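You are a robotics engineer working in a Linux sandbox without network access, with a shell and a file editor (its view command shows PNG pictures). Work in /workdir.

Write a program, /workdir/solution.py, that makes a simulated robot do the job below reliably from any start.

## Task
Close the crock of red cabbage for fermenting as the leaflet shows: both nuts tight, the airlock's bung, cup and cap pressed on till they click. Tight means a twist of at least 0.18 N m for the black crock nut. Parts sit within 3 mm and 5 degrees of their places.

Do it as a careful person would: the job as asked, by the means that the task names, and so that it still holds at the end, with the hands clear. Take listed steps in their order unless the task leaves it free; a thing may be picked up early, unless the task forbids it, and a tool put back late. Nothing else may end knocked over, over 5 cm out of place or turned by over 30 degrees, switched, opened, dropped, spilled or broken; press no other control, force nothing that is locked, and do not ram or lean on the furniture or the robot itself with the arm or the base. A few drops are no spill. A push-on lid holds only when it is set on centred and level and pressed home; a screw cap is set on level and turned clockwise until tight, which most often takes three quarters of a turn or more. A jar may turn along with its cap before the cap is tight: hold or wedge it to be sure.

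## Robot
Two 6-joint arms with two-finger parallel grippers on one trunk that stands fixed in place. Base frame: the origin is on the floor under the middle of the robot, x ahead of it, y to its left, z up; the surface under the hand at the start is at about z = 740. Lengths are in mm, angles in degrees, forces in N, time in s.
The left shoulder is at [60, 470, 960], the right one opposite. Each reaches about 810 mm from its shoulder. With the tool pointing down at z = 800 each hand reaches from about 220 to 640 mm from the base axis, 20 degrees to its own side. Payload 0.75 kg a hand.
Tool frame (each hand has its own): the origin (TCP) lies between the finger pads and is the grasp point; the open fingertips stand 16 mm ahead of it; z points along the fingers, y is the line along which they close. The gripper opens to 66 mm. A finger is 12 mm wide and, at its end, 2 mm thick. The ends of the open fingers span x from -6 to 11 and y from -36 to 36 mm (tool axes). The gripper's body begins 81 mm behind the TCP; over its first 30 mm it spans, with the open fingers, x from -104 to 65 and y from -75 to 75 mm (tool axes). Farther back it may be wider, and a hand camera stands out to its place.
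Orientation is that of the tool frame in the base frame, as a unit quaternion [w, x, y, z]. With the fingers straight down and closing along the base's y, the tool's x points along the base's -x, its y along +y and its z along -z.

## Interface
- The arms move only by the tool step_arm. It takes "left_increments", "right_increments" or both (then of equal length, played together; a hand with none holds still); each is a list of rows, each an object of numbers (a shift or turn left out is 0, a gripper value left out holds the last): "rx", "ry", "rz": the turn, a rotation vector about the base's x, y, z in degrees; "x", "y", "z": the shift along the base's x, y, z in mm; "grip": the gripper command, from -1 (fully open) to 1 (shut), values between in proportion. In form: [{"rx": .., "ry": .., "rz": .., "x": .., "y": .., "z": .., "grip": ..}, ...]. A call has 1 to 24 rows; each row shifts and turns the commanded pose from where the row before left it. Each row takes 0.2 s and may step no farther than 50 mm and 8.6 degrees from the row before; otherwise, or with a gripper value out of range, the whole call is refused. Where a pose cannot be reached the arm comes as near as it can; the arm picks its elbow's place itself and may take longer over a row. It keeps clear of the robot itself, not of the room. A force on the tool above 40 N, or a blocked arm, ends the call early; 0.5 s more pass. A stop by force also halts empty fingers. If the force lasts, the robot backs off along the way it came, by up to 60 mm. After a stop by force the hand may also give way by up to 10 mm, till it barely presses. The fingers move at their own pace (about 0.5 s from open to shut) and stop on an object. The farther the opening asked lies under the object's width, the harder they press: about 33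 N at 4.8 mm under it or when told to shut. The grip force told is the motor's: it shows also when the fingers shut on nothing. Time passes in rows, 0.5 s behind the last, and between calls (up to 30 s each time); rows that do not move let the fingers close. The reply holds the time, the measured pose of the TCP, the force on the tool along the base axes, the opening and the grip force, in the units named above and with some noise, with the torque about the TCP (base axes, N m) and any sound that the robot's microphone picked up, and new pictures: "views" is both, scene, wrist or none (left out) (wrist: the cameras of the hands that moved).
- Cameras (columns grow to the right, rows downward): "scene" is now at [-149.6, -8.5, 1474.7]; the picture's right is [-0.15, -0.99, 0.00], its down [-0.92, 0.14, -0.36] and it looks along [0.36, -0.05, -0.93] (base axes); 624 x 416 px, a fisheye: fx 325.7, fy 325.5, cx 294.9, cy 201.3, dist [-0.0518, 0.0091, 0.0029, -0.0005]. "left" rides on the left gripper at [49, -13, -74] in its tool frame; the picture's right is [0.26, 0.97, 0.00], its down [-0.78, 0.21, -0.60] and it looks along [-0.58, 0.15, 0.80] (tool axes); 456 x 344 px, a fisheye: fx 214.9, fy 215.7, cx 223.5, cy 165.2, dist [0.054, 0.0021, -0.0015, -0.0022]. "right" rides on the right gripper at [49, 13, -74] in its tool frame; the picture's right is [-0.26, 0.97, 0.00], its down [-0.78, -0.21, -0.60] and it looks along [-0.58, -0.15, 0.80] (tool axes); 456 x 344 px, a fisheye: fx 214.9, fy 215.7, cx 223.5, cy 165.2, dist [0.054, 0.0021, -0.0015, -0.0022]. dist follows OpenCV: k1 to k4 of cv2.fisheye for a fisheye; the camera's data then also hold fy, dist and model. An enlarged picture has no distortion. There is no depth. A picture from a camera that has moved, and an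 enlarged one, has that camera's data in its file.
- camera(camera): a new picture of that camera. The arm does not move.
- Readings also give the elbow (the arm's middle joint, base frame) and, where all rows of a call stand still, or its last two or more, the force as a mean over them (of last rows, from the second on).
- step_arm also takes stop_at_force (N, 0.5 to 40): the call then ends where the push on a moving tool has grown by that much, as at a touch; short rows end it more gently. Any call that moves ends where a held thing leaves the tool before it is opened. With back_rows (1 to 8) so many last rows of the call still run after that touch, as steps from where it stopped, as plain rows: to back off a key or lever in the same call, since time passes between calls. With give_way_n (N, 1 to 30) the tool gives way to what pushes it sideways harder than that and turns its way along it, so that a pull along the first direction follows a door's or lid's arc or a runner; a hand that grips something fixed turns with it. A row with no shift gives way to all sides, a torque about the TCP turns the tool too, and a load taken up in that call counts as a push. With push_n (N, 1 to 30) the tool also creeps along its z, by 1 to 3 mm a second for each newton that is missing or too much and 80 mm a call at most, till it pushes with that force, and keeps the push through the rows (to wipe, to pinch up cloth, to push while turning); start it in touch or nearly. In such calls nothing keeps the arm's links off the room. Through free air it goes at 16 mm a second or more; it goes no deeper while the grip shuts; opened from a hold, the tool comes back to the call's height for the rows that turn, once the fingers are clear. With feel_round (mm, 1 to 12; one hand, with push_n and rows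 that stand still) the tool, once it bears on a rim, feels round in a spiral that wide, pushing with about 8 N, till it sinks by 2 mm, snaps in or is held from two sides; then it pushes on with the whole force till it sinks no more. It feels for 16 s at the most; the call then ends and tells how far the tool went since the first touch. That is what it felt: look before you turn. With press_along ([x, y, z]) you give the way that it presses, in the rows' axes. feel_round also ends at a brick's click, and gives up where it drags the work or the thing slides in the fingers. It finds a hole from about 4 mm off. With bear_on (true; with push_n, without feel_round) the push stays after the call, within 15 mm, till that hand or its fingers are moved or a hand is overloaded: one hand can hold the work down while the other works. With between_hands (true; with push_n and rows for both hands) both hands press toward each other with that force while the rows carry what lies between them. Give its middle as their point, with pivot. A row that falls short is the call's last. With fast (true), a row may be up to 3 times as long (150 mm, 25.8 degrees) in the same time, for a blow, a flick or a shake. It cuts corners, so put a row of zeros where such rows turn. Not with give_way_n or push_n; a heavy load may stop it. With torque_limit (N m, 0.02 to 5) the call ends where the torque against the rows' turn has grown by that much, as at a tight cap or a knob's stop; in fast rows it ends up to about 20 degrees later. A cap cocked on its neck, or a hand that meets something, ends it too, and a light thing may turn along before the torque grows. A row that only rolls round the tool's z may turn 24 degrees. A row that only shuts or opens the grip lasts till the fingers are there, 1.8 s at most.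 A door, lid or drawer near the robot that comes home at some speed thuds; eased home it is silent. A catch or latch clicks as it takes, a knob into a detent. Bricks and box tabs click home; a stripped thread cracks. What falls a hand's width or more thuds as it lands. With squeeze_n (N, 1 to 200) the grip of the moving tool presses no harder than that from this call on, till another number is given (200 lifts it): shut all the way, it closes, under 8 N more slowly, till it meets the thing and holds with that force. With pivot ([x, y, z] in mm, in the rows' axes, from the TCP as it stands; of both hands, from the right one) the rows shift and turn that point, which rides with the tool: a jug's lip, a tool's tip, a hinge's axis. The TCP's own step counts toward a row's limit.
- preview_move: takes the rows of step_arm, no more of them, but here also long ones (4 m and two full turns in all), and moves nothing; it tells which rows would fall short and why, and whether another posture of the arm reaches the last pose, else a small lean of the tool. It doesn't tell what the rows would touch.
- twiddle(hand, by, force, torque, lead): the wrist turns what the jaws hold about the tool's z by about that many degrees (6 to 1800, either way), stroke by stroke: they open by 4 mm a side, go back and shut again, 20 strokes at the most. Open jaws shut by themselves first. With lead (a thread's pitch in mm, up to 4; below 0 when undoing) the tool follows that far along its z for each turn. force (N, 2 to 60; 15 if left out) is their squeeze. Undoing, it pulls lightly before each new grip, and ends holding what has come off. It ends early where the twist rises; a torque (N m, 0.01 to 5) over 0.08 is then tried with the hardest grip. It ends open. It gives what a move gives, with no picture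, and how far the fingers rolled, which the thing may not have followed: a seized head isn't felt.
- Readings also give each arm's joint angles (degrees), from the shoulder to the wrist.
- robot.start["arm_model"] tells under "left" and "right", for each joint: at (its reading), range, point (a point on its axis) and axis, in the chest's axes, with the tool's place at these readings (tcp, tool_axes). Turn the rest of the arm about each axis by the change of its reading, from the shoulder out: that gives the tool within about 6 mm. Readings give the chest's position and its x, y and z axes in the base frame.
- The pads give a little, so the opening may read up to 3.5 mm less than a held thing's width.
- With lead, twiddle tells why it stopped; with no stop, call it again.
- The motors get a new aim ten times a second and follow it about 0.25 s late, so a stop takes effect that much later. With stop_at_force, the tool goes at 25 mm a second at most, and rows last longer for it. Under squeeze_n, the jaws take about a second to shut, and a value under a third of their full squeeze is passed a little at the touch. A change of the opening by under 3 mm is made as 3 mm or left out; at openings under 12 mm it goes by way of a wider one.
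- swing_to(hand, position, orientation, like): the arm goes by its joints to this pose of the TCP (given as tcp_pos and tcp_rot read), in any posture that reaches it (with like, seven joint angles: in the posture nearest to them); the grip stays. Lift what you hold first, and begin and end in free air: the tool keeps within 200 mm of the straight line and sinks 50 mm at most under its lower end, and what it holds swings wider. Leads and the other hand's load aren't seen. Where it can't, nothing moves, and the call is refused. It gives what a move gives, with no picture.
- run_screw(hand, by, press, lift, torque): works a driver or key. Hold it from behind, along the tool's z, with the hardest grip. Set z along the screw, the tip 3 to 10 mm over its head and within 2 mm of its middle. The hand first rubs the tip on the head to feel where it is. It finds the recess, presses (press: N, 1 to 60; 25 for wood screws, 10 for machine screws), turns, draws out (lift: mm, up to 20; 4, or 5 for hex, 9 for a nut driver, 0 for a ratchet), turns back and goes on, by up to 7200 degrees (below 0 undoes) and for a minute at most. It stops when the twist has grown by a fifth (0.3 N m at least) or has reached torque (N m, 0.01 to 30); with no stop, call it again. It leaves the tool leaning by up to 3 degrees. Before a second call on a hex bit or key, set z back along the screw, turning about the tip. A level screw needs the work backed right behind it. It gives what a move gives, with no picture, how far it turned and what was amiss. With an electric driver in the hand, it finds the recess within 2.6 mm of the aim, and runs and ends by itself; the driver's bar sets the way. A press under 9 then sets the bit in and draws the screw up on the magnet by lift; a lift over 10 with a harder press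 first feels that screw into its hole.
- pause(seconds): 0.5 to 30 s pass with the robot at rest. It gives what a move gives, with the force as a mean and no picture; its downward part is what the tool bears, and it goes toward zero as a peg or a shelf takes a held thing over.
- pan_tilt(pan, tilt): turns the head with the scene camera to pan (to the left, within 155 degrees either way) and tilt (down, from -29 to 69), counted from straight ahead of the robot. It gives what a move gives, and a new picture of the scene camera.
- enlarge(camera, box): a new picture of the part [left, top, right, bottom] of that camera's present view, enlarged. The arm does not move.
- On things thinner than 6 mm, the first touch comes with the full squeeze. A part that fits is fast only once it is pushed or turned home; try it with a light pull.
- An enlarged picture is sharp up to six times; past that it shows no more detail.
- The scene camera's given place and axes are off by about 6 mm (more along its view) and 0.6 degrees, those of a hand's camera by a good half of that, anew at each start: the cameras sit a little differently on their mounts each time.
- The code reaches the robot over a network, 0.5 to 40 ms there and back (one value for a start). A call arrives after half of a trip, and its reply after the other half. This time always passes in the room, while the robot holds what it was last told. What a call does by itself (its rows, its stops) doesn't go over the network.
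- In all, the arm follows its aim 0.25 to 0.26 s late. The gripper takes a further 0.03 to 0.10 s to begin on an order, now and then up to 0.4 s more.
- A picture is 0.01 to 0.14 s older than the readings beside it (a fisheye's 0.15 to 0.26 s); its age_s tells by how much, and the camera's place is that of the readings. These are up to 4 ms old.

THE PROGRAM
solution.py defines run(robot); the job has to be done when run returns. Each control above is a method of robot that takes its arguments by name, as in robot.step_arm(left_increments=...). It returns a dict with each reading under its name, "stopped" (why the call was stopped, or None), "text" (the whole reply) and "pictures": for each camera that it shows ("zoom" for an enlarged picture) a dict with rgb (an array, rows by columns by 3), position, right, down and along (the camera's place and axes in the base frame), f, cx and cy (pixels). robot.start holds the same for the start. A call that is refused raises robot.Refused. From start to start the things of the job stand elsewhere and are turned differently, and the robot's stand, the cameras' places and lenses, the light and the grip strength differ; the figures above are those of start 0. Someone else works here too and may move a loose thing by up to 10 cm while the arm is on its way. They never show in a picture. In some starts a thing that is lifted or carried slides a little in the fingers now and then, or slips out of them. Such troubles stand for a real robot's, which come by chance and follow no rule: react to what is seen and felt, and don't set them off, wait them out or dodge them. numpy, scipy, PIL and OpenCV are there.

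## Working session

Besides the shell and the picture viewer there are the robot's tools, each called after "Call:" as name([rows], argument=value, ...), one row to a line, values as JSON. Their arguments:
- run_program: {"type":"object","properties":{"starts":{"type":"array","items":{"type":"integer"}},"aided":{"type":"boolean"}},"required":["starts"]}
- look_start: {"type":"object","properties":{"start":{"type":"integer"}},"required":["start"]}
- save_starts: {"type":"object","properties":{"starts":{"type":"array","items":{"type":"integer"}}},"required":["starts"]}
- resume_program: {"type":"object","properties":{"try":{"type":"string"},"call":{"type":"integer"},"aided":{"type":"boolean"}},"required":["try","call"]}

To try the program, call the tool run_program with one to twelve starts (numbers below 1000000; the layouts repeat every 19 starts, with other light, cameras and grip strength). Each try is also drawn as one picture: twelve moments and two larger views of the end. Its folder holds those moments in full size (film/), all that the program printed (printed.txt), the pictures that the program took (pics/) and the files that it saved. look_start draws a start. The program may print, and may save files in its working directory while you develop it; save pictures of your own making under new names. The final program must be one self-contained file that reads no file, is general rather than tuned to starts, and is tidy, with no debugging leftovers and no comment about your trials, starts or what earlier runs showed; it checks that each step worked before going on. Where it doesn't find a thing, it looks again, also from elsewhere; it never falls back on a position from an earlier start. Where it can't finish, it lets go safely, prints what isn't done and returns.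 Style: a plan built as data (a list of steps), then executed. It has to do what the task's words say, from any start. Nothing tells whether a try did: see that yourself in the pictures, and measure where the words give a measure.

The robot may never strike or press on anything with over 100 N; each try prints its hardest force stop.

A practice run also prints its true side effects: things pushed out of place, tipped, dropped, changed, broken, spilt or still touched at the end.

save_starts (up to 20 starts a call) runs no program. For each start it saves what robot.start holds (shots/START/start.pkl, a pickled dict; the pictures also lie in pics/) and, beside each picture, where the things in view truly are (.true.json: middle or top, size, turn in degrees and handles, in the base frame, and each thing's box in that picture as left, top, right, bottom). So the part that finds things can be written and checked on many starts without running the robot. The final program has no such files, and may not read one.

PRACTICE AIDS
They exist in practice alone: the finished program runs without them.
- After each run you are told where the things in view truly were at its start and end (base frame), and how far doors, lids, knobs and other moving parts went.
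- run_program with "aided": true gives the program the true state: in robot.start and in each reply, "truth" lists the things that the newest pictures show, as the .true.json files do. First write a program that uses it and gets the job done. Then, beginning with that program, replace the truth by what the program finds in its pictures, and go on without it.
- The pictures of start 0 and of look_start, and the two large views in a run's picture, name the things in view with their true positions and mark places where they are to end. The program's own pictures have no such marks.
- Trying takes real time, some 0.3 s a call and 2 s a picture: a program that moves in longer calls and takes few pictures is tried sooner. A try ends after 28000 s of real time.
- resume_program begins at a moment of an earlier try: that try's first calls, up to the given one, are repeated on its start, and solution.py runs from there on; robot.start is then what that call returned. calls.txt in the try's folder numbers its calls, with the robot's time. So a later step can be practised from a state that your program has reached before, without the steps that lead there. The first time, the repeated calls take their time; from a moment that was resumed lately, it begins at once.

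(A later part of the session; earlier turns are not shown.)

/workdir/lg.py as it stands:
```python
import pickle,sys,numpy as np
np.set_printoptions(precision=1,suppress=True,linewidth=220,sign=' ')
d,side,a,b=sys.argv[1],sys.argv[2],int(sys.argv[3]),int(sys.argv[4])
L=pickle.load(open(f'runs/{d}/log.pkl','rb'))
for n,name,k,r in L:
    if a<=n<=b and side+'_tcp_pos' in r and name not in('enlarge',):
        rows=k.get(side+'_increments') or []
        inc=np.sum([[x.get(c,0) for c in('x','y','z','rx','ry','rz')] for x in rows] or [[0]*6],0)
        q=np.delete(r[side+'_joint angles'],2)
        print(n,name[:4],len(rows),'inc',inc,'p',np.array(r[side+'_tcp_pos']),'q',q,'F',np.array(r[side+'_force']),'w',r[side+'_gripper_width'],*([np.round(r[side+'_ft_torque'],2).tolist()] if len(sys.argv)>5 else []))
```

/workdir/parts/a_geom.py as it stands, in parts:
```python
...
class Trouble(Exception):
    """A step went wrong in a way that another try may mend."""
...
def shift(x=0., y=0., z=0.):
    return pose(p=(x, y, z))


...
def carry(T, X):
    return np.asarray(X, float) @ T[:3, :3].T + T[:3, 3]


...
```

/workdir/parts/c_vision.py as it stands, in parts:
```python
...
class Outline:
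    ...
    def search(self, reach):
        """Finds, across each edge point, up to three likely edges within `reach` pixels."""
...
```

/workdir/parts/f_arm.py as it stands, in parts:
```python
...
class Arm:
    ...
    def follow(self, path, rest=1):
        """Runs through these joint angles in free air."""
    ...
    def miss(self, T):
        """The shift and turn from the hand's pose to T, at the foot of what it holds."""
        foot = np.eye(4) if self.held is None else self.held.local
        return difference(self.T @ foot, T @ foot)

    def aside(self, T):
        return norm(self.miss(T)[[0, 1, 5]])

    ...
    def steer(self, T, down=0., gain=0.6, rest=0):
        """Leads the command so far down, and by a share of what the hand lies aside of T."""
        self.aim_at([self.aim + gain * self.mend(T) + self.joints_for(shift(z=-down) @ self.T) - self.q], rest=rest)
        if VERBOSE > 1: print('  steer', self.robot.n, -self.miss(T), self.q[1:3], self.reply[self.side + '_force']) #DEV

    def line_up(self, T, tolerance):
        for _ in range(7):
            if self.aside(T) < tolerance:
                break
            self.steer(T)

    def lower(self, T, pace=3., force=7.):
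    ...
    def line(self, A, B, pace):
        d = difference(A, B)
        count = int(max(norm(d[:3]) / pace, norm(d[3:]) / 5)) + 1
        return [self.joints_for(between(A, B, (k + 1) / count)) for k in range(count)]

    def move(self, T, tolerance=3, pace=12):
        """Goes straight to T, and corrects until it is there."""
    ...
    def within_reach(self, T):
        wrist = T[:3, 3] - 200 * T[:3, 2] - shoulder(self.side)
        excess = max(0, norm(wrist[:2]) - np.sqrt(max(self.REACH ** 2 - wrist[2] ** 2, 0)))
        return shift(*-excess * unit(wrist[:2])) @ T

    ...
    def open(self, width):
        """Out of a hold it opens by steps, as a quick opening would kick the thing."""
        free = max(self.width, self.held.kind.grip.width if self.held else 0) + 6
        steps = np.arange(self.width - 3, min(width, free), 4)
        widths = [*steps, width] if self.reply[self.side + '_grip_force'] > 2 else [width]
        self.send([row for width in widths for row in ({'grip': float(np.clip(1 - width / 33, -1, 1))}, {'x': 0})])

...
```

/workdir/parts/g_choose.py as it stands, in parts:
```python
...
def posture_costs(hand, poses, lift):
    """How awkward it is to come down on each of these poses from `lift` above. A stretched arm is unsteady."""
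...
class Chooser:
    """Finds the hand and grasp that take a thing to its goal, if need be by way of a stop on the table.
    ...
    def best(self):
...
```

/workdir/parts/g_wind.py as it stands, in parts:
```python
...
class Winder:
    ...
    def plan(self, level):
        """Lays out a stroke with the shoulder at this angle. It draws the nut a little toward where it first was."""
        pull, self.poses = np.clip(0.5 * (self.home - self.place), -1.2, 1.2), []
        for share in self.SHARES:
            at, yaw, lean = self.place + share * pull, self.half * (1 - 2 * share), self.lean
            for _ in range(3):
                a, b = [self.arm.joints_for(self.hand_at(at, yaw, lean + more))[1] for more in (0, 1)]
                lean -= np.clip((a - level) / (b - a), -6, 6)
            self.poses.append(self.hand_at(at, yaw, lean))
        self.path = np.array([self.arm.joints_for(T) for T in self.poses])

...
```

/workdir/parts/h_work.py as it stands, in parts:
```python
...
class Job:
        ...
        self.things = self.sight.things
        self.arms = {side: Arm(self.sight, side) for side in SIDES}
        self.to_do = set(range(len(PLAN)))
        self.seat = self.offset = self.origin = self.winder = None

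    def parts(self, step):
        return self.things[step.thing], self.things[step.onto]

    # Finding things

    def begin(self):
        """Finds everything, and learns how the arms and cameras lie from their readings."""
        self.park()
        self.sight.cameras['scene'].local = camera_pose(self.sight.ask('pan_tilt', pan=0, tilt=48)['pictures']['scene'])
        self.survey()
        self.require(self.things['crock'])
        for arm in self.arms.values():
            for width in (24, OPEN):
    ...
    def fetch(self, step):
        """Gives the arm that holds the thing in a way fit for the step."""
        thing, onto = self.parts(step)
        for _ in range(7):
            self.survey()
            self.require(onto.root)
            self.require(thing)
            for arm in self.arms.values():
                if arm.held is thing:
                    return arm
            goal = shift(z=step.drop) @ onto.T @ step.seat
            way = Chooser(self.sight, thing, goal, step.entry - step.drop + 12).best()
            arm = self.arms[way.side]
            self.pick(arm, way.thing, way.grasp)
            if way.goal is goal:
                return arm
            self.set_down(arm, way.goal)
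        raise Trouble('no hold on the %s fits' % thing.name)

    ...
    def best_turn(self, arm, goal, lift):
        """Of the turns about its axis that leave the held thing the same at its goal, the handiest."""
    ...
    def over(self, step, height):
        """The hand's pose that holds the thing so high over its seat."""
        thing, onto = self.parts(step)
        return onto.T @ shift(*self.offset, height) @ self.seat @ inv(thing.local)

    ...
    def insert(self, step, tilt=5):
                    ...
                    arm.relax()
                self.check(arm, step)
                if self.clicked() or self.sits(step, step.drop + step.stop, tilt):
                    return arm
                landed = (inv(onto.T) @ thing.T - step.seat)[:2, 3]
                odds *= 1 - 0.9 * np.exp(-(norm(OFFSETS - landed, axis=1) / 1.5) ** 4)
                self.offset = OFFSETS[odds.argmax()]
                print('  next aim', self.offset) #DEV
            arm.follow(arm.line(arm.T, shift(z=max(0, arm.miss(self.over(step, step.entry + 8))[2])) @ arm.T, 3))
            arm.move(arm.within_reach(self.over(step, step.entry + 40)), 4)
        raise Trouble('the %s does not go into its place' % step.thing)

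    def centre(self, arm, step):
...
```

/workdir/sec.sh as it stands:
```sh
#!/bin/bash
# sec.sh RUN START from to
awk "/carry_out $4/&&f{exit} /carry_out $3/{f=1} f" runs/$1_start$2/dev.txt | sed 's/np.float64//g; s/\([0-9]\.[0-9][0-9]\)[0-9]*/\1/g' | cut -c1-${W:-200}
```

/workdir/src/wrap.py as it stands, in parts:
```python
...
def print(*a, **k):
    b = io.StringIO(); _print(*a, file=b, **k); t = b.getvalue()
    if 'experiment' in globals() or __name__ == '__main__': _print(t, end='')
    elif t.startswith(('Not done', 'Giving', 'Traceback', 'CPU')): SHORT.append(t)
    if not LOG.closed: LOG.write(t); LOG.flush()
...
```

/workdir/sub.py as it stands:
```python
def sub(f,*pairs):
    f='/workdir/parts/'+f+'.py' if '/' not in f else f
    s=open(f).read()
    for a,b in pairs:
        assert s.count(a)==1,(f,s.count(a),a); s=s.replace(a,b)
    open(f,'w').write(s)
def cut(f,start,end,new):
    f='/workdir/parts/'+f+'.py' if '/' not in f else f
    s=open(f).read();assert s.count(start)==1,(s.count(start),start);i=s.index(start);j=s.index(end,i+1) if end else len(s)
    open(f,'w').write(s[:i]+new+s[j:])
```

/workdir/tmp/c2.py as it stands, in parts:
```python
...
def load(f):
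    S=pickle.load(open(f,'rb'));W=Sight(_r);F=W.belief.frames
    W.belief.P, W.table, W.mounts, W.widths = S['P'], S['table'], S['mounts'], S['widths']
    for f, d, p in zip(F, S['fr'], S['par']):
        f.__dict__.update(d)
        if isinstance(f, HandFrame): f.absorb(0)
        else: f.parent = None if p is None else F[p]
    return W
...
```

```bash
cd /workdir && python3 lg.py 052_start1051 right 335 425; W=200 ./sec.sh 052 1051 lid left | sed -n 58,110p
```

```text
335 swin 0 inc [ 0  0  0  0  0  0] p [ 498.4 -157.4  801.8] q [ 20.6  51.2  70.   47.5  70.   69. ] F [12.6  5.7 -5.6] w 45.2
336 step 24 inc [-11.  -91.3 239.2  -0.3  -0.4  -0.5] p [ 498.2 -247.4 1042.3] q [ 11.   30.1  60.5  43.   98.   84.8] F [-1.9 -0.5 -6.2] w 45.5
337 step 24 inc [ 12.1  90.8 -43.8  -6.3 -58.9  74.8] p [ 504.4 -157.5 1014.9] q [ 28.2  33.   52.7  19.2  86.4   8.2] F [-12.5  -7.   -4.2] w 44.8
338 step 24 inc [-25.  153.   23.1 -38.9 -69.4 119.7] p [ 480.    -4.  1034.5] q [  52.2   36.8   46.3  -14.7   66.4 -102.5] F [-3.8 -6.5 -2.9] w 44.8
339 step 24 inc [-18.2  83.7 -98.9 -22.  -24.3  36. ] p [ 461.5   79.8  939.9] q [  60.1   46.5   51.8  -31.5   45.4 -129.6] F [ 1.   2.2  2.3] w 44.0
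340 step 3 inc [ 0.  0.  0.  0.  0.  0.] p [ 461.3   79.7  939.3] q [  60.1   46.5   51.9  -31.6   45.3 -129.6] F [ 1.1  2.2  2.1] w 44.0
344 step 4 inc [-1.6 -2.8  4.7 -1.7  3.  -4.6] p [ 460.7   75.6  939.6] q [  60.6   49.6   44.3  -29.9   54.6 -129.2] F [-4.8 -8.6 -2.1] w 44.0
345 step 5 inc [  2.6   5.3 -19.6   0.3  -0.4   0.2] p [ 463.4   81.7  918.7] q [  60.6   52.1   43.8  -30.7   52.5 -127.8] F [ 3.7  7.1  1.9] w 44.0
349 step 1 inc [-0.3 -1.  -0.6 -0.4  0.1 -0. ] p [ 463.    80.5  917.2] q [  60.6   52.1   44.   -30.7   52.7 -127.8] F [ -5.7 -10.5  -2.3] w 44.0
350 step 1 inc [ 0.2  0.3 -2.8 -0.  -0.1  0.2] p [ 463.2   80.4  917.2] q [  60.6   52.1   44.   -30.8   52.7 -127.9] F [-2.7 -5.8 -0.5] w 44.0
351 step 1 inc [ 0.1  0.3 -2.9  0.1 -0.   0.1] p [ 463.2   80.9  917.2] q [  60.6   52.1   44.   -30.8   52.6 -128.1] F [ 1.2  0.7  1.2] w 44.0
352 step 1 inc [ 0.1  0.  -3.   0.   0.  -0. ] p [ 463.3   81.6  915.8] q [  60.6   52.2   44.   -30.9   52.3 -127.9] F [ 1.2  2.5  2. ] w 44.0
353 step 1 inc [ 0.  -0.4 -2.9 -0.1  0.1 -0. ] p [ 463.3   81.9  913.8] q [  60.6   52.3   44.3  -31.    51.9 -127.6] F [ 1.6  4.8  1.6] w 44.0
354 step 1 inc [ 0.  -0.5 -1.6 -0.1  0.1 -0.1] p [ 462.7   81.4  910. ] q [  60.6   52.3   45.   -31.2   51.4 -127.3] F [ 2.8  5.1  1.4] w 44.0
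358 step 1 inc [ 0.1 -0.8 -0.3 -0.2  0.1 -0.1] p [ 462.2   80.3  906.2] q [  60.6   52.3   45.5  -31.3   51.2 -127.1] F [ 3.7  5.7  1.7] w 44.0
359 step 1 inc [ 0.6  0.3  0.5  0.2 -0.1 -0.1] p [ 462.2   80.3  905.8] q [  60.6   52.3   45.6  -31.3   51.2 -127.1] F [ 0.9  3.3  1.1] w 44.0
360 step 1 inc [ 0.6  0.3  0.5  0.2 -0.1 -0.1] p [ 462.2   80.4  905.7] q [  60.6   52.4   45.6  -31.3   51.1 -127.1] F [-0.1  0.9  0.6] w 44.0
361 step 1 inc [ 0.6  0.2  0.4  0.2 -0.1 -0.1] p [ 462.3   80.4  905.7] q [  60.6   52.4   45.6  -31.3   51.1 -126.5] F [ -7.1 -12.2  -0.1] w 44.0
362 step 1 inc [ 0.5  0.3  0.4 -0.  -0.2  0.2] p [ 462.7   80.4  906.2] q [  60.7   52.4   45.6  -31.6   51.1 -126.5] F [-6.6 -9.5 -0.4] w 44.0
363 step 1 inc [ 0.3  0.3  0.2  0.  -0.1  0.1] p [ 463.4   81.8  907.1] q [  60.7   52.4   45.5  -31.8   50.5 -126.4] F [ 0.6  2.3  0.8] w 44.0
364 step 1 inc [-0.2 -0.5 -0.4 -0.2  0.1 -0. ] p [ 463.5   81.7  906.9] q [  60.7   52.4   45.6  -31.8   50.6 -126.4] F [-3.4 -6.1 -1.1] w 44.0
365 step 1 inc [-0.2 -0.4 -2.9 -0.2  0.1 -0. ] p [ 463.8   81.5  906.9] q [  60.6   52.4   45.6  -32.    50.6 -126.4] F [ 0.7  3.5  2. ] w 44.0
366 step 1 inc [-0.4 -0.3 -3.  -0.1  0.2  0. ] p [ 463.7   81.4  906.5] q [  60.6   52.4   45.6  -31.8   50.5 -126.4] F [ 0.4  3.4  2.7] w 44.0
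367 step 1 inc [-0.4 -0.3 -2.9 -0.2  0.1  0.1] p [ 463.7   81.7  904.9] q [  60.6   52.4   45.8  -31.9   50.2 -126. ] F [ 2.1  5.4  3.7] w 44.0
368 step 1 inc [-0.3 -0.5 -2.8 -0.3  0.   0.1] p [ 463.7   81.8  904.3] q [  60.6   52.4   46.   -31.8   50.  -126. ] F [ 1.8  5.8  4.5] w 44.0
369 step 1 inc [-0.4 -0.5 -2.8 -0.3  0.   0.1] p [ 463.1   81.   900.7] q [  60.6   52.5   46.6  -31.9   49.6 -126. ] F [ 2.7  6.3  3.9] w 44.0
370 step 1 inc [-0.  -0.1 -2.5 -0.1 -0.   0. ] p [ 463.3   81.1  900.4] q [  60.6   52.5   46.6  -32.    49.5 -125.9] F [-0.4  0.3  4.4] w 44.0
371 step 1 inc [-0.2 -0.2 -2.6 -0.1  0.  -0. ] p [ 462.9   81.1  898.9] q [  60.6   52.5   46.9  -32.3   49.4 -125.4] F [ 2.5  5.4  5.3] w 44.0
372 step 1 inc [ 0.1 -0.1 -2.6 -0.1  0.   0.1] p [ 462.8   80.7  898.3] q [  60.6   52.5   47.   -32.4   49.3 -125.4] F [-2.7 -4.3  3.2] w 44.0
373 step 1 inc [ 0.1  0.1 -2.5 -0.  -0.   0.1] p [ 462.4   80.5  895.6] q [  60.6   52.7   47.   -32.4   49.3 -125.6] F [-5.8 -9.3  4.5] w 44.2
374 step 1 inc [ 0.3  0.2 -2.3  0.1 -0.   0. ] p [ 462.5   80.6  895.6] q [  60.7   52.7   47.   -32.5   49.3 -125.6] F [-2.7 -1.9  6.8] w 44.0
375 step 1 inc [ 0.3  0.1 -2.4  0.1  0.  -0. ] p [ 465.    80.7  892.3] q [  60.5   52.8   47.9  -33.1   47.7 -124.9] F [ 3.5  7.   9.4] w 44.5
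376 step 1 inc [-1.3  0.  -3.1 -0.1  0.2 -0.1] p [ 464.9   80.7  892.3] q [  60.5   52.8   47.9  -33.2   47.7 -124.8] F [ -6.1 -10.7   6.8] w 44.5
377 step 1 inc [-1.3 -0.  -3.1 -0.1  0.2 -0.1] p [ 464.9   80.8  892.3] q [  60.5   52.8   47.9  -33.3   47.8 -124.7] F [ -4.4 -12.2   7.6] w 44.5
378 step 2 inc [ 4.1  3.2 28.   2.1 -1.5  0. ] p [ 464.8   80.9  894.1] q [  60.5   52.8   47.5  -33.    48.3 -125. ] F [-2.6 -4.8 -0.7] w 44.5
382 step 8 inc [ 1.2  1.2 34.7  1.2 -0.6 -0.4] p [ 465.3   81.6  907.3] q [  60.5   52.7   44.8  -31.6   50.9 -127.1] F [ 2.3  5.5 -5.5] w 44.5
383 step 7 inc [-19.4 -32.   36.1  -6.8   5.4  -1.2] p [ 446.    51.5  942.4] q [  60.5   48.    43.9  -26.2   64.2 -134.1] F [-0.3 -1.3 -7.4] w 44.5
387 step 3 inc [ 1.2 -1.6 -0.3 -0.2 -0.1 -0.1] p [ 447.6   50.9  944.4] q [  60.4   47.9   43.8  -26.5   64.2 -134.1] F [ 3.6  5.5 -4.8] w 44.5
388 step 9 inc [ 15.7  27.4 -40.7  -1.1   0.7  -0. ] p [ 463.    77.4  929.5] q [  60.4   64.2   15.3  -24.5   74.7 -139.4] F [-4.6 -6.7  0.1] w 44.2
392 step 1 inc [ 0.9  1.5  1.   0.5 -0.3  0.1] p [ 463.8   78.2  930.3] q [  60.4   64.5   14.6  -24.6   74.6 -139.4] F [-3.2 -6.2  0.7] w 44.2
393 step 1 inc [ 0.4  1.3  0.8  0.4 -0.2  0. ] p [ 464.5   79.7  930.8] q [  60.4   64.6   14.3  -24.6   74.2 -139.3] F [-0.7 -1.6  0.7] w 44.2
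394 step 1 inc [ 0.4  1.  -2.6  0.1 -0.1  0.1] p [ 465.    80.2  929. ] q [  60.4   64.9   14.3  -24.6   74.  -139.2] F [-3.  -4.  -0.4] w 44.2
395 step 1 inc [-0.3  0.3 -2.9  0.  -0.   0.1] p [ 464.9   80.4  926.3] q [  60.4   65.2   14.   -24.7   74.  -139.1] F [-1.8 -4.   1. ] w 44.2
396 step 1 inc [-0.5 -0.1 -3.2 -0.   0.   0.1] p [ 464.2   80.5  899.6] q [  60.5   64.5   20.2  -25.3   70.2 -137.5] F [ 8.3 14.1 -1.7] w 44.5
400 step 1 inc [ 0.1 -0.3 -0.1  0.1  0.1 -0.2] p [ 464.2   80.6  899.4] q [  60.5   64.2   21.   -25.3   69.7 -137.3] F [ 7.9 16.3 -1.2] w 44.2
401 step 1 inc [ 0.4  0.3  0.3  0.2 -0.1 -0.1] p [ 464.2   80.6  899.4] q [  60.5   64.2   21.   -25.4   69.6 -137.3] F [ 7.7 15.7 -1.4] w 44.2
402 step 1 inc [ 0.4  0.3  0.3  0.2 -0.1 -0.1] p [ 464.    80.8  899.9] q [  60.5   63.7   22.   -25.4   69.1 -136.6] F [-1.1 -4.1 -4. ] w 44.2
403 step 1 inc [ 0.5  0.2  0.2  0.  -0.1  0.1] p [ 464.8   81.3  905.6] q [  60.5   63.6   21.1  -25.4   69.5 -136.8] F [-4.2 -7.6 -5.2] w 44.2
404 step 1 inc [ 0.  -0.  -2.6 -0.1  0.   0. ] p [ 465.1   81.6  905.1] q [  60.4   63.6   21.2  -25.4   69.2 -136.8] F [ 6.2 12.  -0.3] w 44.2
405 step 1 inc [-0.2 -0.2 -2.7 -0.1  0.1  0. ] p [ 464.5   81.4  898.5] q [  60.4   63.6   22.5  -25.4   68.5 -136.4] F [ 7.4 16.1 -1.4] w 44.2
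406 step 1 inc [ 0.2 -0.  -2.4 -0.1 -0.1  0.1] p [ 464.5   81.4  898.3] q [  60.5   63.    23.8  -25.7   67.6 -136. ] F [  8.7  17.5   1. ] w 44.2
407 step 1 inc [ 0.2 -0.  -2.6 -0.1  0.   0.1] p [ 464.6   81.6  898.4] q [  60.5   62.9   23.9  -25.7   67.5 -136. ] F [ 6.9 13.1 -2. ] w 44.2
408 step 1 inc [ 0.1 -0.2 -2.7 -0.1  0.   0.1] p [ 465.    82.1  898.2] q [  60.4   62.8   24.3  -25.8   67.  -135.8] F [  7.   14.3   2.5] w 44.2
409 step 1 inc [-0.2 -0.5 -2.9 -0.2  0.1  0. ] p [ 465.1   82.1  898.1] q [  60.4   62.3   25.3  -26.    66.4 -135.6] F [  8.8  17.5   2.9] w 44.2
410 step 1 inc [-0.3 -0.6 -3.  -0.2  0.2  0. ] p [ 465.1   82.1  898. ] q [  60.4   62.1   25.7  -26.    66.1 -135.5] F [  8.4  16.6   4.1] w 44.2
411 step 1 inc [-0.3 -0.6 -2.9 -0.2  0.2 -0. ] p [ 465.2   82.   897.8] q [  60.4   61.7   26.7  -26.1   65.4 -135.2] F [ 0.5  0.6  1. ] w 44.2
412 step 1 inc [-0.4 -0.6 -3.  -0.2  0.2 -0. ] p [ 465.1   81.6  897.6] q [  60.4   61.2   27.7  -26.3   64.8 -134.9] F [ 10.2  18.2   4.7] w 44.2
413 step 1 inc [-0.4 -0.4 -2.9 -0.2  0.2 -0. ] p [ 464.9   81.4  897.6] q [  60.4   61.2   27.8  -26.3   64.8 -134.8] F [-0.3 -1.1  1.1] w 44.2
414 step 1 inc [-0.3 -0.3 -2.9 -0.2  0.1  0. ] p [ 465.1   81.4  897.3] q [  60.4   60.8   28.5  -26.5   64.3 -134.6] F [  9.8  17.1   7.4] w 44.2
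415 step 1 inc [-0.5 -0.4 -3.  -0.1  0.2 -0. ] p [ 465.1   81.1  896.9] q [  60.4   60.4   29.5  -26.5   63.6 -134.4] F [  9.8  17.8   7.7] w 44.2
416 step 2 inc [ 1.6  2.8  5.8  0.5 -1.   0.2] p [ 465.1   80.3  897.5] q [  60.4   60.5   29.1  -26.5   64.1 -134.5] F [-10.3 -18.4  -1.6] w 44.2
420 step 7 inc [ 0.1 -0.6  3.9 -1.   0.5 -0.2] p [ 465.9   79.9  900.2] q [  60.4   64.1   21.2  -25.9   69.5 -137.1] F [ -8.6 -15.3  -1.4] w 44.2
421 step 10 inc [-39.9 -66.   45.4  -2.   11.9 -11.1] p [ 426.6   15.3  925.8] q [  59.1   47.8   43.6  -19.8   76.4 -128.7] F [10.3 17.8 -1.9] w 44.0
422 step 4 inc [-2.3 -0.3 20.2  1.5 -1.1 -0.1] p [ 425.1   14.1  945.6] q [  59.2   45.6   44.2  -19.9   76.6 -128.5] F [ 11.4  18.6   0.2] w 44.0
offset [  6.13   3.09  18.09   3.8  -12.29  11.06]
   v0417 scene lid:0.83(1.2,0.3) CRO:0.42(0.2,0.1)
   v0418 right lid:0.65(4.7,15.7)
   v0419 right CRO:0.00
   vs truth: crock [0, 7, 0] t0/0 @[473.0, 79.0, 806.0] [740.0, 873.0]; lid [-1, 7, 1] t13/13 @[477.0, 81.0, 879.0] [843.0, 916.0]
  next aim [0. 0.]
   MOVED crock [473.0, 79.0, 806.0] -> [471.0, 46.0, 806.0] between 420 and 421
   MOVED press [473.0, 81.0, 816.0] -> [471.0, 48.0, 816.0] between 420 and 421
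   MOVED weight [473.0, 80.0, 812.0] -> [472.0, 48.0, 812.0] between 420 and 421
   MOVED gasket [472.0, 79.0, 844.0] -> [470.0, 45.0, 844.0] between 420 and 421
>> 422 check right lid
offset [-40.3  -67.05  64.05  -0.18   0.12   0.06]
   v0423 scene lid:0.15 CRO:0.03
   v0424 right lid:0.02
   v0425 right CRO:0.02
   vs truth: crock [2, 40, 0] t0/0 @[471.0, 46.0, 806.0] [740.0, 873.0]; lid [-7, 5, -1] t0/32 @[440.0, 14.0, 928.0] [865.0, 991.0]
Trouble: the crock is not where it was
>> 425 recover 
>> 427 survey 
  TURNED -5.07 [0.48 0.42 0.44 0.45 0.47 0.59 0.59 0.48 0.43 0.45 0.47 0.48]
   v0432 scene lea:0.85(6.3,0.1) CRO:0.68(33.8,10.3) cap:0.86(1.4,0.0) bun:0.61(2.6,0.1) lef:0.87(0.5,0.1) rig:0.88(0.5,0.1) flo:0.63(1.1,0.1) cup:0.85(0.8,0.0) hol:0.00
   v0433 scene hol:0.78(3.4,0.0)
   v0434 scene CRO:0.59(1.5,0.2) cro:0.67(0.9,0.1) pre:0.92(1.1,0.0) wei:0.53(9.5,0.4) gas:0.73(3.6,0.3)
   vs truth: crock [0, 7, 0] t0/0; press [0, 7, 0] t0/0; weight [-1, 6, 1] t0/0; gasket [1, 8, 0] t0/0; lid [11, 4, 5] t35/3; float [3, 4, 0] t0/0; nut [-1, 5, 0] t0/0; nut [-1, 5, 0] t0/0; bung [-1, 
Trouble: with this hold on the lid, its place is out of reach
>> 434 recover 
>> 435 set_down right
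   v0454 right lid:0.91(3.3,1.3)
laid lid [ 501.6  -138.72  739.54    0.02   -0.11   -6.48] [(0.91), (0.92)]
   v0456 right lid:0.93(0.6,0.2)
>> 456 survey 
   v0460 scene lea:0.85(6.2,0.1) CRO:0.77(2.8,0.0) lid:0.81(2.0,0.0) cap:0.85(1.4,0.0) bun:0.63(2.4,0.1) lef:0.87(0.8,0.1) rig:0.89(0.6,0.0) flo:0.63(1.0,0.1) cup:0.86(0.7,0.0) hol:0.00
   v0461 scene hol:0.82(3.8,0.0)
   v0462 scene CRO:0.63(0.8,0.1) cro:0.67(0.9,0.0) pre:0.92(1.2,0.1) wei:0.52(10.5,0.3) gas:0.73(2.8,0.1)
   vs truth: crock [0, 7, 0] t0/0; press [0, 7, 0] t0/0; weight [-1, 6, 1] t1/0; gasket [1, 8, 0] t0/0; lid [1, 6, 0] t0/0; float [3, 4, 0] t0/0; nut [-1, 5, 0] t0/0; nut [-1, 5, 0] t0/0; bung [-1, 5,
>> 462 pick right lid
   v0467 right lid:0.86(2.0,0.2)
   v0470 right lid:0.85(0.3,0.1)
   v0476 right lid:0.78(1.8,0.2)
gripped lid 45.5 33.5
   v0480 right lid:0.72(3.2,0.1)
   vs truth: lid [1, 6, 0] t0/0 @[503.0, -144.0, 793.0] [778.0, 807.0]
>> 484 check right lid
offset [-2.72  0.39 59.02  0.41  0.9  -3.42]
   v0485 scene lid:0.56(2.3,0.2) CRO:0.55(0.6,0.1)
   v0486 right lid:0.62(5.0,3.5)
   v0487 right CRO:0.58(0.7,0.1)
   vs truth: crock [0, 7, 0] t0/0 @[471.0, 46.0, 806.0] [740.0, 873.0]; lid [-1, 7, 0] t1/1 @[469.0, 46.0, 922.0] [906.0, 937.0]
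>> 489 check right lid
offset [ 0.42 -0.05 46.71  0.38 -0.23 -0.04]
   v0490 scene lid:0.54(1.0,0.1) CRO:0.58(1.3,0.1)
   v0491 right lid:0.60(0.1,0.1)
   v0492 right CRO:0.59(0.6,0.1)
```

```bash
cd /workdir && cat > tmp/cr2.py <<'EOF'
import pickle,glob,sys,re,numpy as np
out=[]
for d in sorted(glob.glob('/workdir/runs/05[0-9]_*'))+sorted(glob.glob('/workdir/runs/04[5-9]_*')):
    try: L=pickle.load(open(d+'/log.pkl','rb'))
    except: continue
    m=re.search(r'>> (\d+) carry_out left nut',open(d+'/dev.txt').read())
    if not m: continue
    V=[(t['centre'][0],t['centre'][1],t['yaw']) for n,name,k,r in L if n>int(m[1]) for t in r.get('truth') or [] if t['name'].endswith('cabbage crock')]
    if V: v=np.subtract(V[-1],V[0]); out.append((round(float(np.hypot(*v[:2]))),int(v[2]),d[14:]))
print(sorted(out)[::-1][:14]); print(len(out), np.percentile([o[0] for o in out],[50,75,90]), np.percentile([abs(o[1]) for o in out],[50,75,90,100]))
EOF
python3 tmp/cr2.py; grep -n "stroke\|winder" runs/052_start1053/dev.txt | sed 's/np.float64//g' | cut -c1-150 | sed -n 1,60p
```

```text
[(20, -14, '052_start1053'), (10, 9, '052_start1050'), (10, 1, '047_start1003'), (8, 5, '047_start1012'), (8, -1, '052_start1049'), (7, 5, '050_start1031'), (7, -4, '052_start1047'), (6, 4, '052_start1051'), (6, 4, '047_start1026'), (6, -4, '051_start1034'), (5, 0, '051_start1044'), (4, 4, '050_start1033'), (4, 3, '047_start1004'), (4, 2, '051_start1037')]
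43 [3.  4.5 7.8] [ 2.   4.   4.8 14. ]
258:winder left 0 75
261:  stroke 449 gap 6.5 drift [-0.2  0.2] [0.03, 0.06, 0.03, 0.06] 28.5
263:  stroke 461 gap 6.1 drift [-0.8  0.8] [0.04, 0.05, 0.06, 0.08] 28.5
265:  stroke 471 gap 5.8 drift [-0.6  1.3] [-0.01, 0.07, 0.04, 0.08] 28.5
267:  stroke 482 gap 5.3 drift [-0.6  1.7] [0.05, 0.08, 0.11, 0.07] 28.5
269:  stroke 491 gap 4.9 drift [-0.5  1.7] [0.08, 0.04, 0.03, 0.07] 28.5
271:  stroke 500 gap 4.5 drift [-0.7  2.1] [0.09, 0.02, 0.06, 0.07] 28.5
273:  stroke 509 gap 4.1 drift [-0.4  1.9] [0.09, 0.09, 0.04, 0.08] 28.5
275:  stroke 520 gap 3.7 drift [-1.8  2.4] [0.01, 0.03, 0.04, 0.04] 28.5
346:winder left 27 32.24098708657804
349:  stroke 628 gap 6.5 drift [-0.2 -0.1] [0.05, -0.06] 29.2
351:  stroke 638 gap 6.3 drift [-0.5 -0.5] [0.08, 0.07] 29.2
353:  stroke 647 gap 6.2 drift [-1.7 -1.5] [0.02, 0.03] 28.9
355:  stroke 655 gap 5.8 drift [-2.9 -0.1] [0.01, -0.04] 28.5
357:  stroke 661 gap 5.7 drift [-2.4 -1.1] [0.04, -0.04] 28.5
359:  stroke 669 gap 5.4 drift [-5.3 -1.2] [0.03, -0.03] 28.5
361:  stroke 677 gap 5.2 drift [-6.5 -1.8] [0.04, -0.07] 28.5
363:  stroke 685 gap 4.9 drift [-10.1  -2. ] [0.06, 0.05] 28.5
365:  stroke 691 gap 4.8 drift [-10.7  -2.4] [0.05, 0.09] 28.5
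367:  stroke 702 gap 4.7 drift [-12.   -2.4] [0.05, -0.02] 28.9
369:  stroke 710 gap 4.6 drift [-12.7  -2. ] [0.02, 0.0] 28.9
371:  stroke 721 gap 4.3 drift [-14.3  -2.1] [0.06, -0.02] 29.2
373:  stroke 730 gap 4.1 drift [-13.7  -2. ] [0.04, -0.01] 28.9
375:  stroke 738 gap 3.8 drift [-14.1  -1.7] [0.01, 0.01] 28.5
377:  stroke 747 gap 3.4 drift [-16.3  -1.9] [0.04, -0.05] 28.5
379:  stroke 758 gap 3.3 drift [-17.9  -2.3] [0.05, 0.08] 28.9
381:  stroke 766 gap 3.1 drift [-18.5  -2.2] [0.03, 0.06] 28.9
383:  stroke 773 gap 3.0 drift [-19.5  -2.2] [0.03, -0.01] 28.9
385:  stroke 781 gap 2.9 drift [-21.5  -2.2] [0.02, 0.01] 28.9
387:  stroke 792 gap 2.8 drift [-24.4  -2.6] [0.04, 0.04] 29.2
389:  stroke 801 gap 2.8 drift [-26.1  -2.4] [0.03, 0.06] 29.2
391:  stroke 811 gap 2.7 drift [-27.4  -2.6] [0.03, -0.01] 28.9
393:  stroke 822 gap 2.4 drift [-29.2  -2. ] [0.05, -0.04] 28.5
395:  stroke 830 gap 2.3 drift [-29.4  -2.3] [0.01, -0.02] 28.5
397:  stroke 837 gap 2.2 drift [-30.8  -2. ] [0.02, 0.07] 28.5
399:  stroke 844 gap 2.1 drift [-31.8  -2.4] [0.01, 0.06] 28.9
401:  stroke 851 gap 1.8 drift [-33.6  -1.8] [0.05, -0.02] 28.9
403:  stroke 860 gap 1.6 drift [-35.6  -1.9] [0.03, 0.09] 29.2
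409:winder left 0 75
412:  stroke 887 gap 3.1 drift [-0. -0.] [0.02, 0.06, 0.02, 0.06] 29.2
414:  stroke 898 gap 2.7 drift [0.3 0.1] [0.0, -0.01, 0.07, 0.05] 29.2
416:  stroke 907 gap 2.2 drift [ 0.  -0.2] [0.05, 0.09, 0.09, 0.09] 29.2
418:  stroke 918 gap 1.9 drift [-0.5 -0.1] [0.06, 0.07, 0.06, 0.06] 28.9
420:  stroke 928 gap 1.4 drift [-0.7  0. ] [0.04, 0.03, 0.03, 0.08] 28.9
422:  stroke 952 gap 1.0 drift [-0.7  0.5] [0.06, 0.07, 0.05, 0.08, 0.05, 0.06, 0.04, 0.02, 0.03, 0.08, 0.08, 0.09, 0.09, 0.06, 0.05, 0.08, 0.02, 0.12
424:  stroke 976 gap 0.6 drift [-0.3  0.6] [0.02, 0.06, 0.07, 0.02, 0.06, 0.05, 0.04, 0.06, 0.03, 0.04, 0.04, 0.11, 0.07, 0.09, 0.17, 0.21, 0.25, 0.27
426:  stroke 984 gap 0.2 drift [-0.5  0.4] [0.19, 0.24, 0.55] 28.5
432:winder left 21 36.421599439179474
435:  stroke 1005 gap 1.4 drift [-0.1 -0. ] [0.14, 0.13] 29.2
437:  stroke 1022 gap 1.4 drift [-1.6 -0.8] [0.08, 0.08, 0.06, 0.11, 0.13, 0.11, 0.13, 0.13, 0.08, 0.18] 28.1
439:  stroke 1041 gap 0.9 drift [-3.8  0.6] [0.16, 0.11, 0.13, 0.09, 0.1, 0.14, 0.12, 0.15, 0.07, 0.01] 28.9
441:  stroke 1058 gap 0.7 drift [-2.8 -0.4] [0.09, 0.12, 0.12, 0.12, 0.15, 0.13, 0.16, 0.17, 0.21, 0.05] 28.9
443:  stroke 1076 gap 0.5 drift [-3.3 -1.3] [0.18, 0.1, 0.09, 0.18, 0.14, 0.15, 0.2, 0.18, 0.2, 0.19] 28.1
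445:  stroke 1091 gap 0.5 drift [-4.4 -1.9] [0.14, 0.17, 0.12, 0.21, 0.24, 0.25, 0.2, 0.36, 0.59] 28.5
451:winder left 0 75
454:  stroke 1116 gap -0.0 drift [-0.1 -0. ] [0.4, 0.24, 0.5] 28.5
```

```bash
cd /workdir && W=170 ./sec.sh 052 1050 cap crock | grep -v "^   v" | head -90; grep -n -B6 -A3 "MOVED float" runs/052_start1057/dev.txt | cut -c1-200
```

```text
>> 1379 carry_out cap
>> 1379 survey 
>> 1384 pick right cap
   [1405 step_arm] stopped in row 1 (right hand): the force on the tool passed its limit at 40 N (the readings are from after the stop); the commanded pose is now the mea
Trouble: the right arm was stopped: stopped in row 1 (right hand): the force on the tool passed its limit at 40 N (the readings are from after the stop); the commanded po
>> 1405 recover 
>> 1408 survey 
>> 1413 pick right cap
gripped cap 44.6 32.6
>> 1438 check right cap
offset [ 0.01 -0.62 50.63  0.38  0.07  0.25]
>> 1443 check right cap
offset [ 1.12  0.58 24.87  0.16  0.06  0.04]
>> 1450 check right cap
offset [-0.03  0.49 17.31 -0.33  0.17  0.01]
>> 1461 check right cap
offset [ 2.02  1.04  8.57 -0.19  0.31  0.16]
  next aim [0. 0.]
>> 1468 check right cap
offset [ 1.54  0.7  52.16  0.1   0.13  0.31]
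>> 1473 check right cap
offset [ 3.14  2.27 39.02  1.15 -0.39 -0.01]
>> 1488 check right cap
offset [ 1.86 -0.33 18.07  1.14 -0.64 -0.25]
>> 1511 check right cap
offset [ 1.35  0.41  7.79  1.23 -1.53  0.29]
  next aim [0.  0.5]
>> 1517 check right cap
offset [ 1.1   1.38 56.52  0.66 -0.65  0.16]
>> 1522 check right cap
offset [ 1.68  1.55 37.72  0.58 -0.45  0.07]
>> 1533 check right cap
offset [ 0.24 -0.1  17.65  0.29 -0.15  0.11]
   [1551 step_arm] heard: snap
>> 1552 check right cap
offset [ 1.02  0.69  1.25  0.16 -0.7   0.49]
  press 1557 [ 0.2   0.16  0.86  0.17 -0.5   0.42] [2.7, 1.1, 2.6] 44.6
  press 1558 [ 0.21  0.09  0.85  0.31 -0.49  0.35] [10.1, 11.2, 7.7] 44.6
  press 1559 [ 0.15 -0.08  0.73  0.49 -0.33  0.18] [4.5, 3.3, 7.7] 44.6
>> 1560 check right cap
offset [ 0.01  0.02  1.46  0.66 -0.87  0.3 ]
  centre [-1.33 -1.27]
>> 1571 check right cap
offset [-0.31 -0.    1.45  0.38 -0.82  0.24]
  centre [-0.91 -1.06]
>> 1582 check right cap
offset [-0.94  0.02  1.35  0.09 -0.49  0.42]
laid cap [ 0.06  2.11 54.34 -0.64  0.66 95.27] [(0.95), (0.96)]
529->> 1348 survey 
530-   v1353 scene lea:0.83(5.6,0.0) CRO:0.56(2.6,0.1) cap:0.82(2.4,0.0) bun:0.49(2.0,0.0) flo:0.66(1.8,0.1) cup:0.79(0.3,0.0) hol:0.00
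531-   v1354 scene hol:0.78(2.3,0.0)
532-   v1355 scene CRO:0.67(0.2,0.1) cro:0.56(0.3,0.1) pre:0.00 wei:0.00 gas:0.74(0.8,0.1) lid:0.78(0.4,0.1) lef:0.77(3.6,0.2) rig:0.79(0.6,0.1)
533-   vs truth: crock [-3, 0, 0] t0/0; press [-3, 0, 0] t0/0; weight [-3, 0, 0] t0/0; gasket [-3, 0, 0] t0/0; lid [-3, 0, 0] t0/0; float [-3, -1, 0] t0/0; nut [-4, 1, -1] t0/0; nut [-3, 0, 0] t0/0; b
534->> 1355 pick right bung
535:   MOVED float [428.0, -75.0, 759.0] -> [508.0, -121.0, 759.0] between 1358 and 1359
536-   v1360 right bun:0.89(0.6,0.1)
537-   v1363 right bun:0.88(0.8,0.2)
538-   v1370 right bun:0.81(1.7,0.4)
```

```bash
cd /workdir && python3 lg.py 052_start1050 right 1385 1408; W=170 ./sec.sh 052 1050 cap crock | sed -n 1,14p; ls runs/052_start1050/v13[89]* runs/052_start1050/v140*
```

```text
1385 step 2 inc [ 0  0  0  0  0  0] p [ 267.9 -498.2 1075.1] q [ -9.8 -37.2 120.6   2.1  83.3  -7.3] F [ 5.5 -0.4  2.8] w 60.3
1386 swin 0 inc [ 0  0  0  0  0  0] p [ 268.2 -497.5 1075.3] q [ -9.6 -37.3 120.6   2.1  83.3  -7.1] F [ 6.8 -2.3  4. ] w 60.3
1387 step 24 inc [  89.5  178.  -265.2  -14.1   46.4   35.8] p [ 353.1 -321.5  811.5] q [28.9 34.7 96.8 -3.4 84.1 -2.6] F [-8.6 -4.7  1.8] w 60.3
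1388 step 2 inc [ 0  0  0  0  0  0] p [ 353.2 -321.4  811.6] q [28.9 34.7 96.8 -3.4 84.1 -2.6] F [-7.1 -4.7  1.9] w 60.3
1390 step 3 inc [-2.3 -3.2 -9.2 -0.3  0.7 -0.2] p [ 352.7 -321.4  805.3] q [28.9 35.6 96.8 -3.4 83.4 -2.6] F [ 0.9  0.2  4.1] w 60.3
1391 step 7 inc [ -2.2  -2.6 -28.4  -0.4   0.5  -0.2] p [ 350.4 -323.4  776.8] q [28.8 39.4 96.9 -3.4 80.3 -2.1] F [ 0.   0.6  3.2] w 60.3
1393 step 1 inc [-0.4 -0.4 -5.6  0.   0.2  0.1] p [ 349.6 -324.2  770.9] q [28.8 40.2 96.9 -3.4 79.7 -2.1] F [ 0.3  1.9  3. ] w 60.3
1394 step 1 inc [ 0.3  0.  -6.2  0.1 -0.   0.1] p [ 349.  -324.7  764.5] q [28.8 41.1 96.9 -3.5 78.9 -2.1] F [ 0.2  0.1  3.2] w 60.3
1395 step 1 inc [ 0.7  0.3 -6.6  0.2 -0.2  0.1] p [ 348.7 -325.3  757.2] q [28.8 42.  96.9 -3.6 77.9 -2.4] F [-3.4 -1.7  3. ] w 60.3
1396 step 1 inc [ 0.9  0.7 -3.8  0.2 -0.3 -0. ] p [ 348.9 -325.1  752.3] q [28.8 42.6 96.9 -3.6 77.1 -2.4] F [-3.1 -1.8  4. ] w 60.3
1398 step 1 inc [ 1.1  1.  -1.1  0.3 -0.5 -0.1] p [ 349.2 -325.   752.1] q [28.8 42.6 96.9 -3.6 77.  -2. ] F [-6.2 -2.9  7. ] w 60.0
1399 step 1 inc [ 1.4  0.9 -1.2  0.3 -0.5  0.1] p [ 349.4 -325.   751.9] q [28.7 42.6 96.8 -3.5 77.  -1.8] F [-8.1 -3.3 10.5] w 60.0
1400 step 1 inc [ 1.3  1.  -1.1  0.4 -0.4  0.2] p [ 349.9 -325.   751.7] q [28.7 42.7 96.8 -3.5 76.9 -1.2] F [-8.  -4.2 15.9] w 60.0
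1401 step 1 inc [ 1.   1.  -0.9  0.5 -0.2  0.5] p [ 350.  -325.   751.6] q [28.7 42.7 96.8 -3.5 76.8 -1.1] F [-10.9  -5.6  19.4] w 60.0
1402 step 1 inc [ 1.   1.  -0.8  0.4 -0.2  0.6] p [ 350.1 -325.   751.6] q [28.7 42.7 96.8 -3.5 76.8 -1.2] F [-5.6 -3.4 25.6] w 60.0
1403 step 1 inc [ 0.9  1.  -0.8  0.4 -0.2  0.6] p [ 350.1 -325.   751.5] q [28.7 42.6 96.8 -3.5 76.8 -1.2] F [-6.6 -4.1 26.1] w 60.0
1404 step 1 inc [ 0.9  1.  -0.8  0.4 -0.2  0.5] p [ 350.2 -325.   751.6] q [28.7 42.6 96.8 -3.5 76.7 -1.3] F [-7.9 -4.8 26. ] w 60.0
1405 step 4 inc [ 0  0  0  0  0  0] p [ 351.6 -325.9  751.9] q [28.6 42.5 96.8 -3.9 76.6 -1.8] F [ 3.6  1.9  1.8] w 47.4
1406 step 0 inc [ 0  0  0  0  0  0] p [ 351.6 -325.9  752. ] q [28.7 42.5 96.9 -3.9 76.6 -1.8] F [ 4.1  3.1  1.5] w 47.4
1407 step 2 inc [ 0  0  0  0  0  0] p [ 351.4 -325.8  752. ] q [28.7 42.5 96.9 -3.9 76.6 -1.8] F [ 2.9  2.  -0.2] w 66.0
1408 step 9 inc [ 4.1  2.1 61.7  0.9 -1.6  0.1] p [ 356.3 -324.5  805.3] q [28.5 35.2 97.1 -3.9 82.5 -2.2] F [ 8.7  5.1 -5.5] w 66.0
>> 1379 carry_out cap
>> 1379 survey 
   v1383 scene lea:0.84(3.9,0.1) CRO:0.64(1.4,0.1) cap:0.85(1.4,0.0) hol:0.81(1.0,0.0)
   v1384 scene CRO:0.63(0.4,0.1) cro:0.45(0.4,0.2) pre:0.00 wei:0.00 gas:0.69(0.6,0.1) lid:0.80(0.5,0.1) lef:0.82(0.8,0.0) rig:0.70(1.8,0.1) bun:0.64(0.6,0.1) cup:0.62(2.
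   vs truth: crock [-2, 10, 0] t0/0; press [-2, 11, 0] t0/0; weight [0, 10, 0] t0/0; gasket [-2, 10, 0] t1/0; lid [-2, 10, 0] t0/0; float [-1, 9, 1] t0/0; nut [-1, 9, 1] 
>> 1384 pick right cap
   v1389 right cap:0.96(2.2,0.2)
   v1392 right cap:0.96(0.6,0.1)
   v1397 right cap:0.95(2.2,0.2)
   [1405 step_arm] stopped in row 1 (right hand): the force on the tool passed its limit at 40 N (the readings are from after the stop); the commanded pose is now the mea
   vs truth: cap [-3, 10, 1] t0/0 @[348.0, -332.0, 750.0] [740.0, 761.0]
Trouble: the right arm was stopped: stopped in row 1 (right hand): the force on the tool passed its limit at 40 N (the readings are from after the stop); the commanded po
>> 1405 recover 
>> 1408 survey 
runs/052_start1050/v1383_scene.jpg
runs/052_start1050/v1384_scene.jpg
runs/052_start1050/v1389_right.jpg
runs/052_start1050/v1392_right.jpg
runs/052_start1050/v1397_right.jpgls: cannot access 'runs/052_start1050/v140*': No such file or directory
```

```bash
cd /workdir && cat > tmp/e5.py <<'EOF'
from sub import *
sub('f_arm',
("""            if self.aside(T) < tolerance:
                break
            self.steer(T)
""", """            if self.aside(T) < tolerance or self.push > 15:
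                break
            self.steer(T)
"""))
sub('g_wind',
("""        pull, self.poses = np.clip(0.5 * (self.home - self.place), -1.2, 1.2), []
""", """        drift = self.place - self.home
        pull, self.poses = -drift / np.sqrt(2 * norm(drift) + 1), []
"""))
sub('h_work',
("""        goal = shift(z=step.drop) @ onto.T @ step.seat
        self.seat, self.offset = step.seat @ self.best_turn(arm, goal, step.entry - step.drop + 12), (0, 0)
""", """        self.seat, self.offset = step.seat @ self.best_turn(arm, *self.goal(step)), (0, 0)
"""),
("""            goal = shift(z=step.drop) @ onto.T @ step.seat
            way = Chooser(self.sight, thing, goal, step.entry - step.drop + 12).best()
""", """            goal, lift = self.goal(step)
            way = Chooser(self.sight, thing, goal, lift).best()
"""),
("""    # Finding things
""", """    def goal(self, step):
        \"\"\"Where the thing is let go, and from how far above that it has to come down straight.\"\"\"
        return shift(z=step.drop) @ self.things[step.onto].T @ step.seat, step.entry - step.drop + 12

    # Finding things
"""),
("""            arm.follow(arm.line(arm.T, shift(z=max(0, arm.miss(self.over(step, step.entry + 8))[2])) @ arm.T, 3))
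            arm.move(arm.within_reach(self.over(step, step.entry + 40)), 4)
        raise Trouble('the %s does not go into its place' % step.thing)
""", """            self.back_out(arm, step)
        raise Trouble('the %s does not go into its place' % step.thing)

    def back_out(self, arm, step):
        \"\"\"Draws the thing straight up till all of it is clear, then levels it for another try.\"\"\"
        thing, onto = self.parts(step)
        lowest = carry(inv(onto.T @ step.seat) @ thing.T, thing.cloud)[:, 2].min()
        arm.follow(arm.line(arm.T, shift(z=max(0, step.entry + 8 - lowest)) @ arm.T, 3))
        if np.isinf(posture_costs(arm.frame, self.over(step, step.drop), self.goal(step)[1])):
            raise Trouble('the %s has swung too far in the fingers' % thing.name)
        arm.move(arm.within_reach(self.over(step, step.entry + 40)), 4)
"""))
EOF
./py tmp/e5.py; python3 - <<'EOF'
import pickle,glob,numpy as np
F=[]
for d in glob.glob('/workdir/runs/052_*'):
    L=pickle.load(open(d+'/log.pkl','rb'))
    for n,name,k,r in L:
        for s in ('left','right'):
            rows=k.get(s+'_increments')
            if rows and len(rows)>=4 and 'grip' not in str(rows): F.append(r[s+'_force'][2])
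F=np.array(F);print(len(F),np.percentile(F,[1,50,90,99,99.9,100]))
EOF
```

```text
3905 [-7.196   0.5     3.9     6.396   8.3192  8.8   ]
```

```bash
cd /workdir && sed -i 's/self.push > 15:/self.push > 12:/' parts/f_arm.py && cat src/slip.py; ls src
```

```text
_send = Arm.send
SLIP = dict(done=set(), far=0, thing=None, rng=None)
def send(self, rows, **options):
    th = self.held
    if SLIP['rng'] is None: SLIP['rng'] = np.random.default_rng(int(abs(self.sight.robot.start['left_tcp_pos'][0]) * 1000 + abs(self.sight.robot.start['right_tcp_pos'][1]) * 10))
    if th is None or th.name in SLIP['done'] or 'grip' in rows[0]: return _send(self, rows, **options)
    if SLIP['thing'] is not th: SLIP.update(thing=th, far=0, at=SLIP['rng'].uniform(30, 130))
    for k, row in enumerate(rows):
        SLIP['far'] += norm([row.get(a, 0) for a in 'xyz'])
        if SLIP['far'] > SLIP['at']:
            SLIP['done'].add(th.name)
            go = rows[:k + 1] + [{**r, 'grip': float(np.clip(1 - (max(self.width, th.kind.grip.width) + 6) / 33, -1, 1))} for r in (rows + [{'x': 0}] * 3)[k + 1:k + 4]]
            _send(self, go + [{'x': 0}] * 2); _send(self, [{'grip': 1}, {'x': 0}, {'x': 0}])
            T = [(t['centre'], t['tilt']) for t in getattr(self.sight.robot, 'last_truth', []) if t['name'].endswith(th.name.split()[-1])]
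            print('SLIP', th.name, 'at %.0f' % SLIP['at'], 'from', th.centre.round(0), 'now', T)
            self.aim = self.q
            raise Trouble('injected slip')
    return _send(self, rows, **options)
Arm.send = send
e1.py
e2.py
e3.py
e4.py
e5.py
e6.py
kin.py
shapes.py
slip.py
vis.py
wrap.py
x1.py
x2.py
x3.py
x4.py
x5.py
x6.py
x7.py
x8.py
x9.py
```

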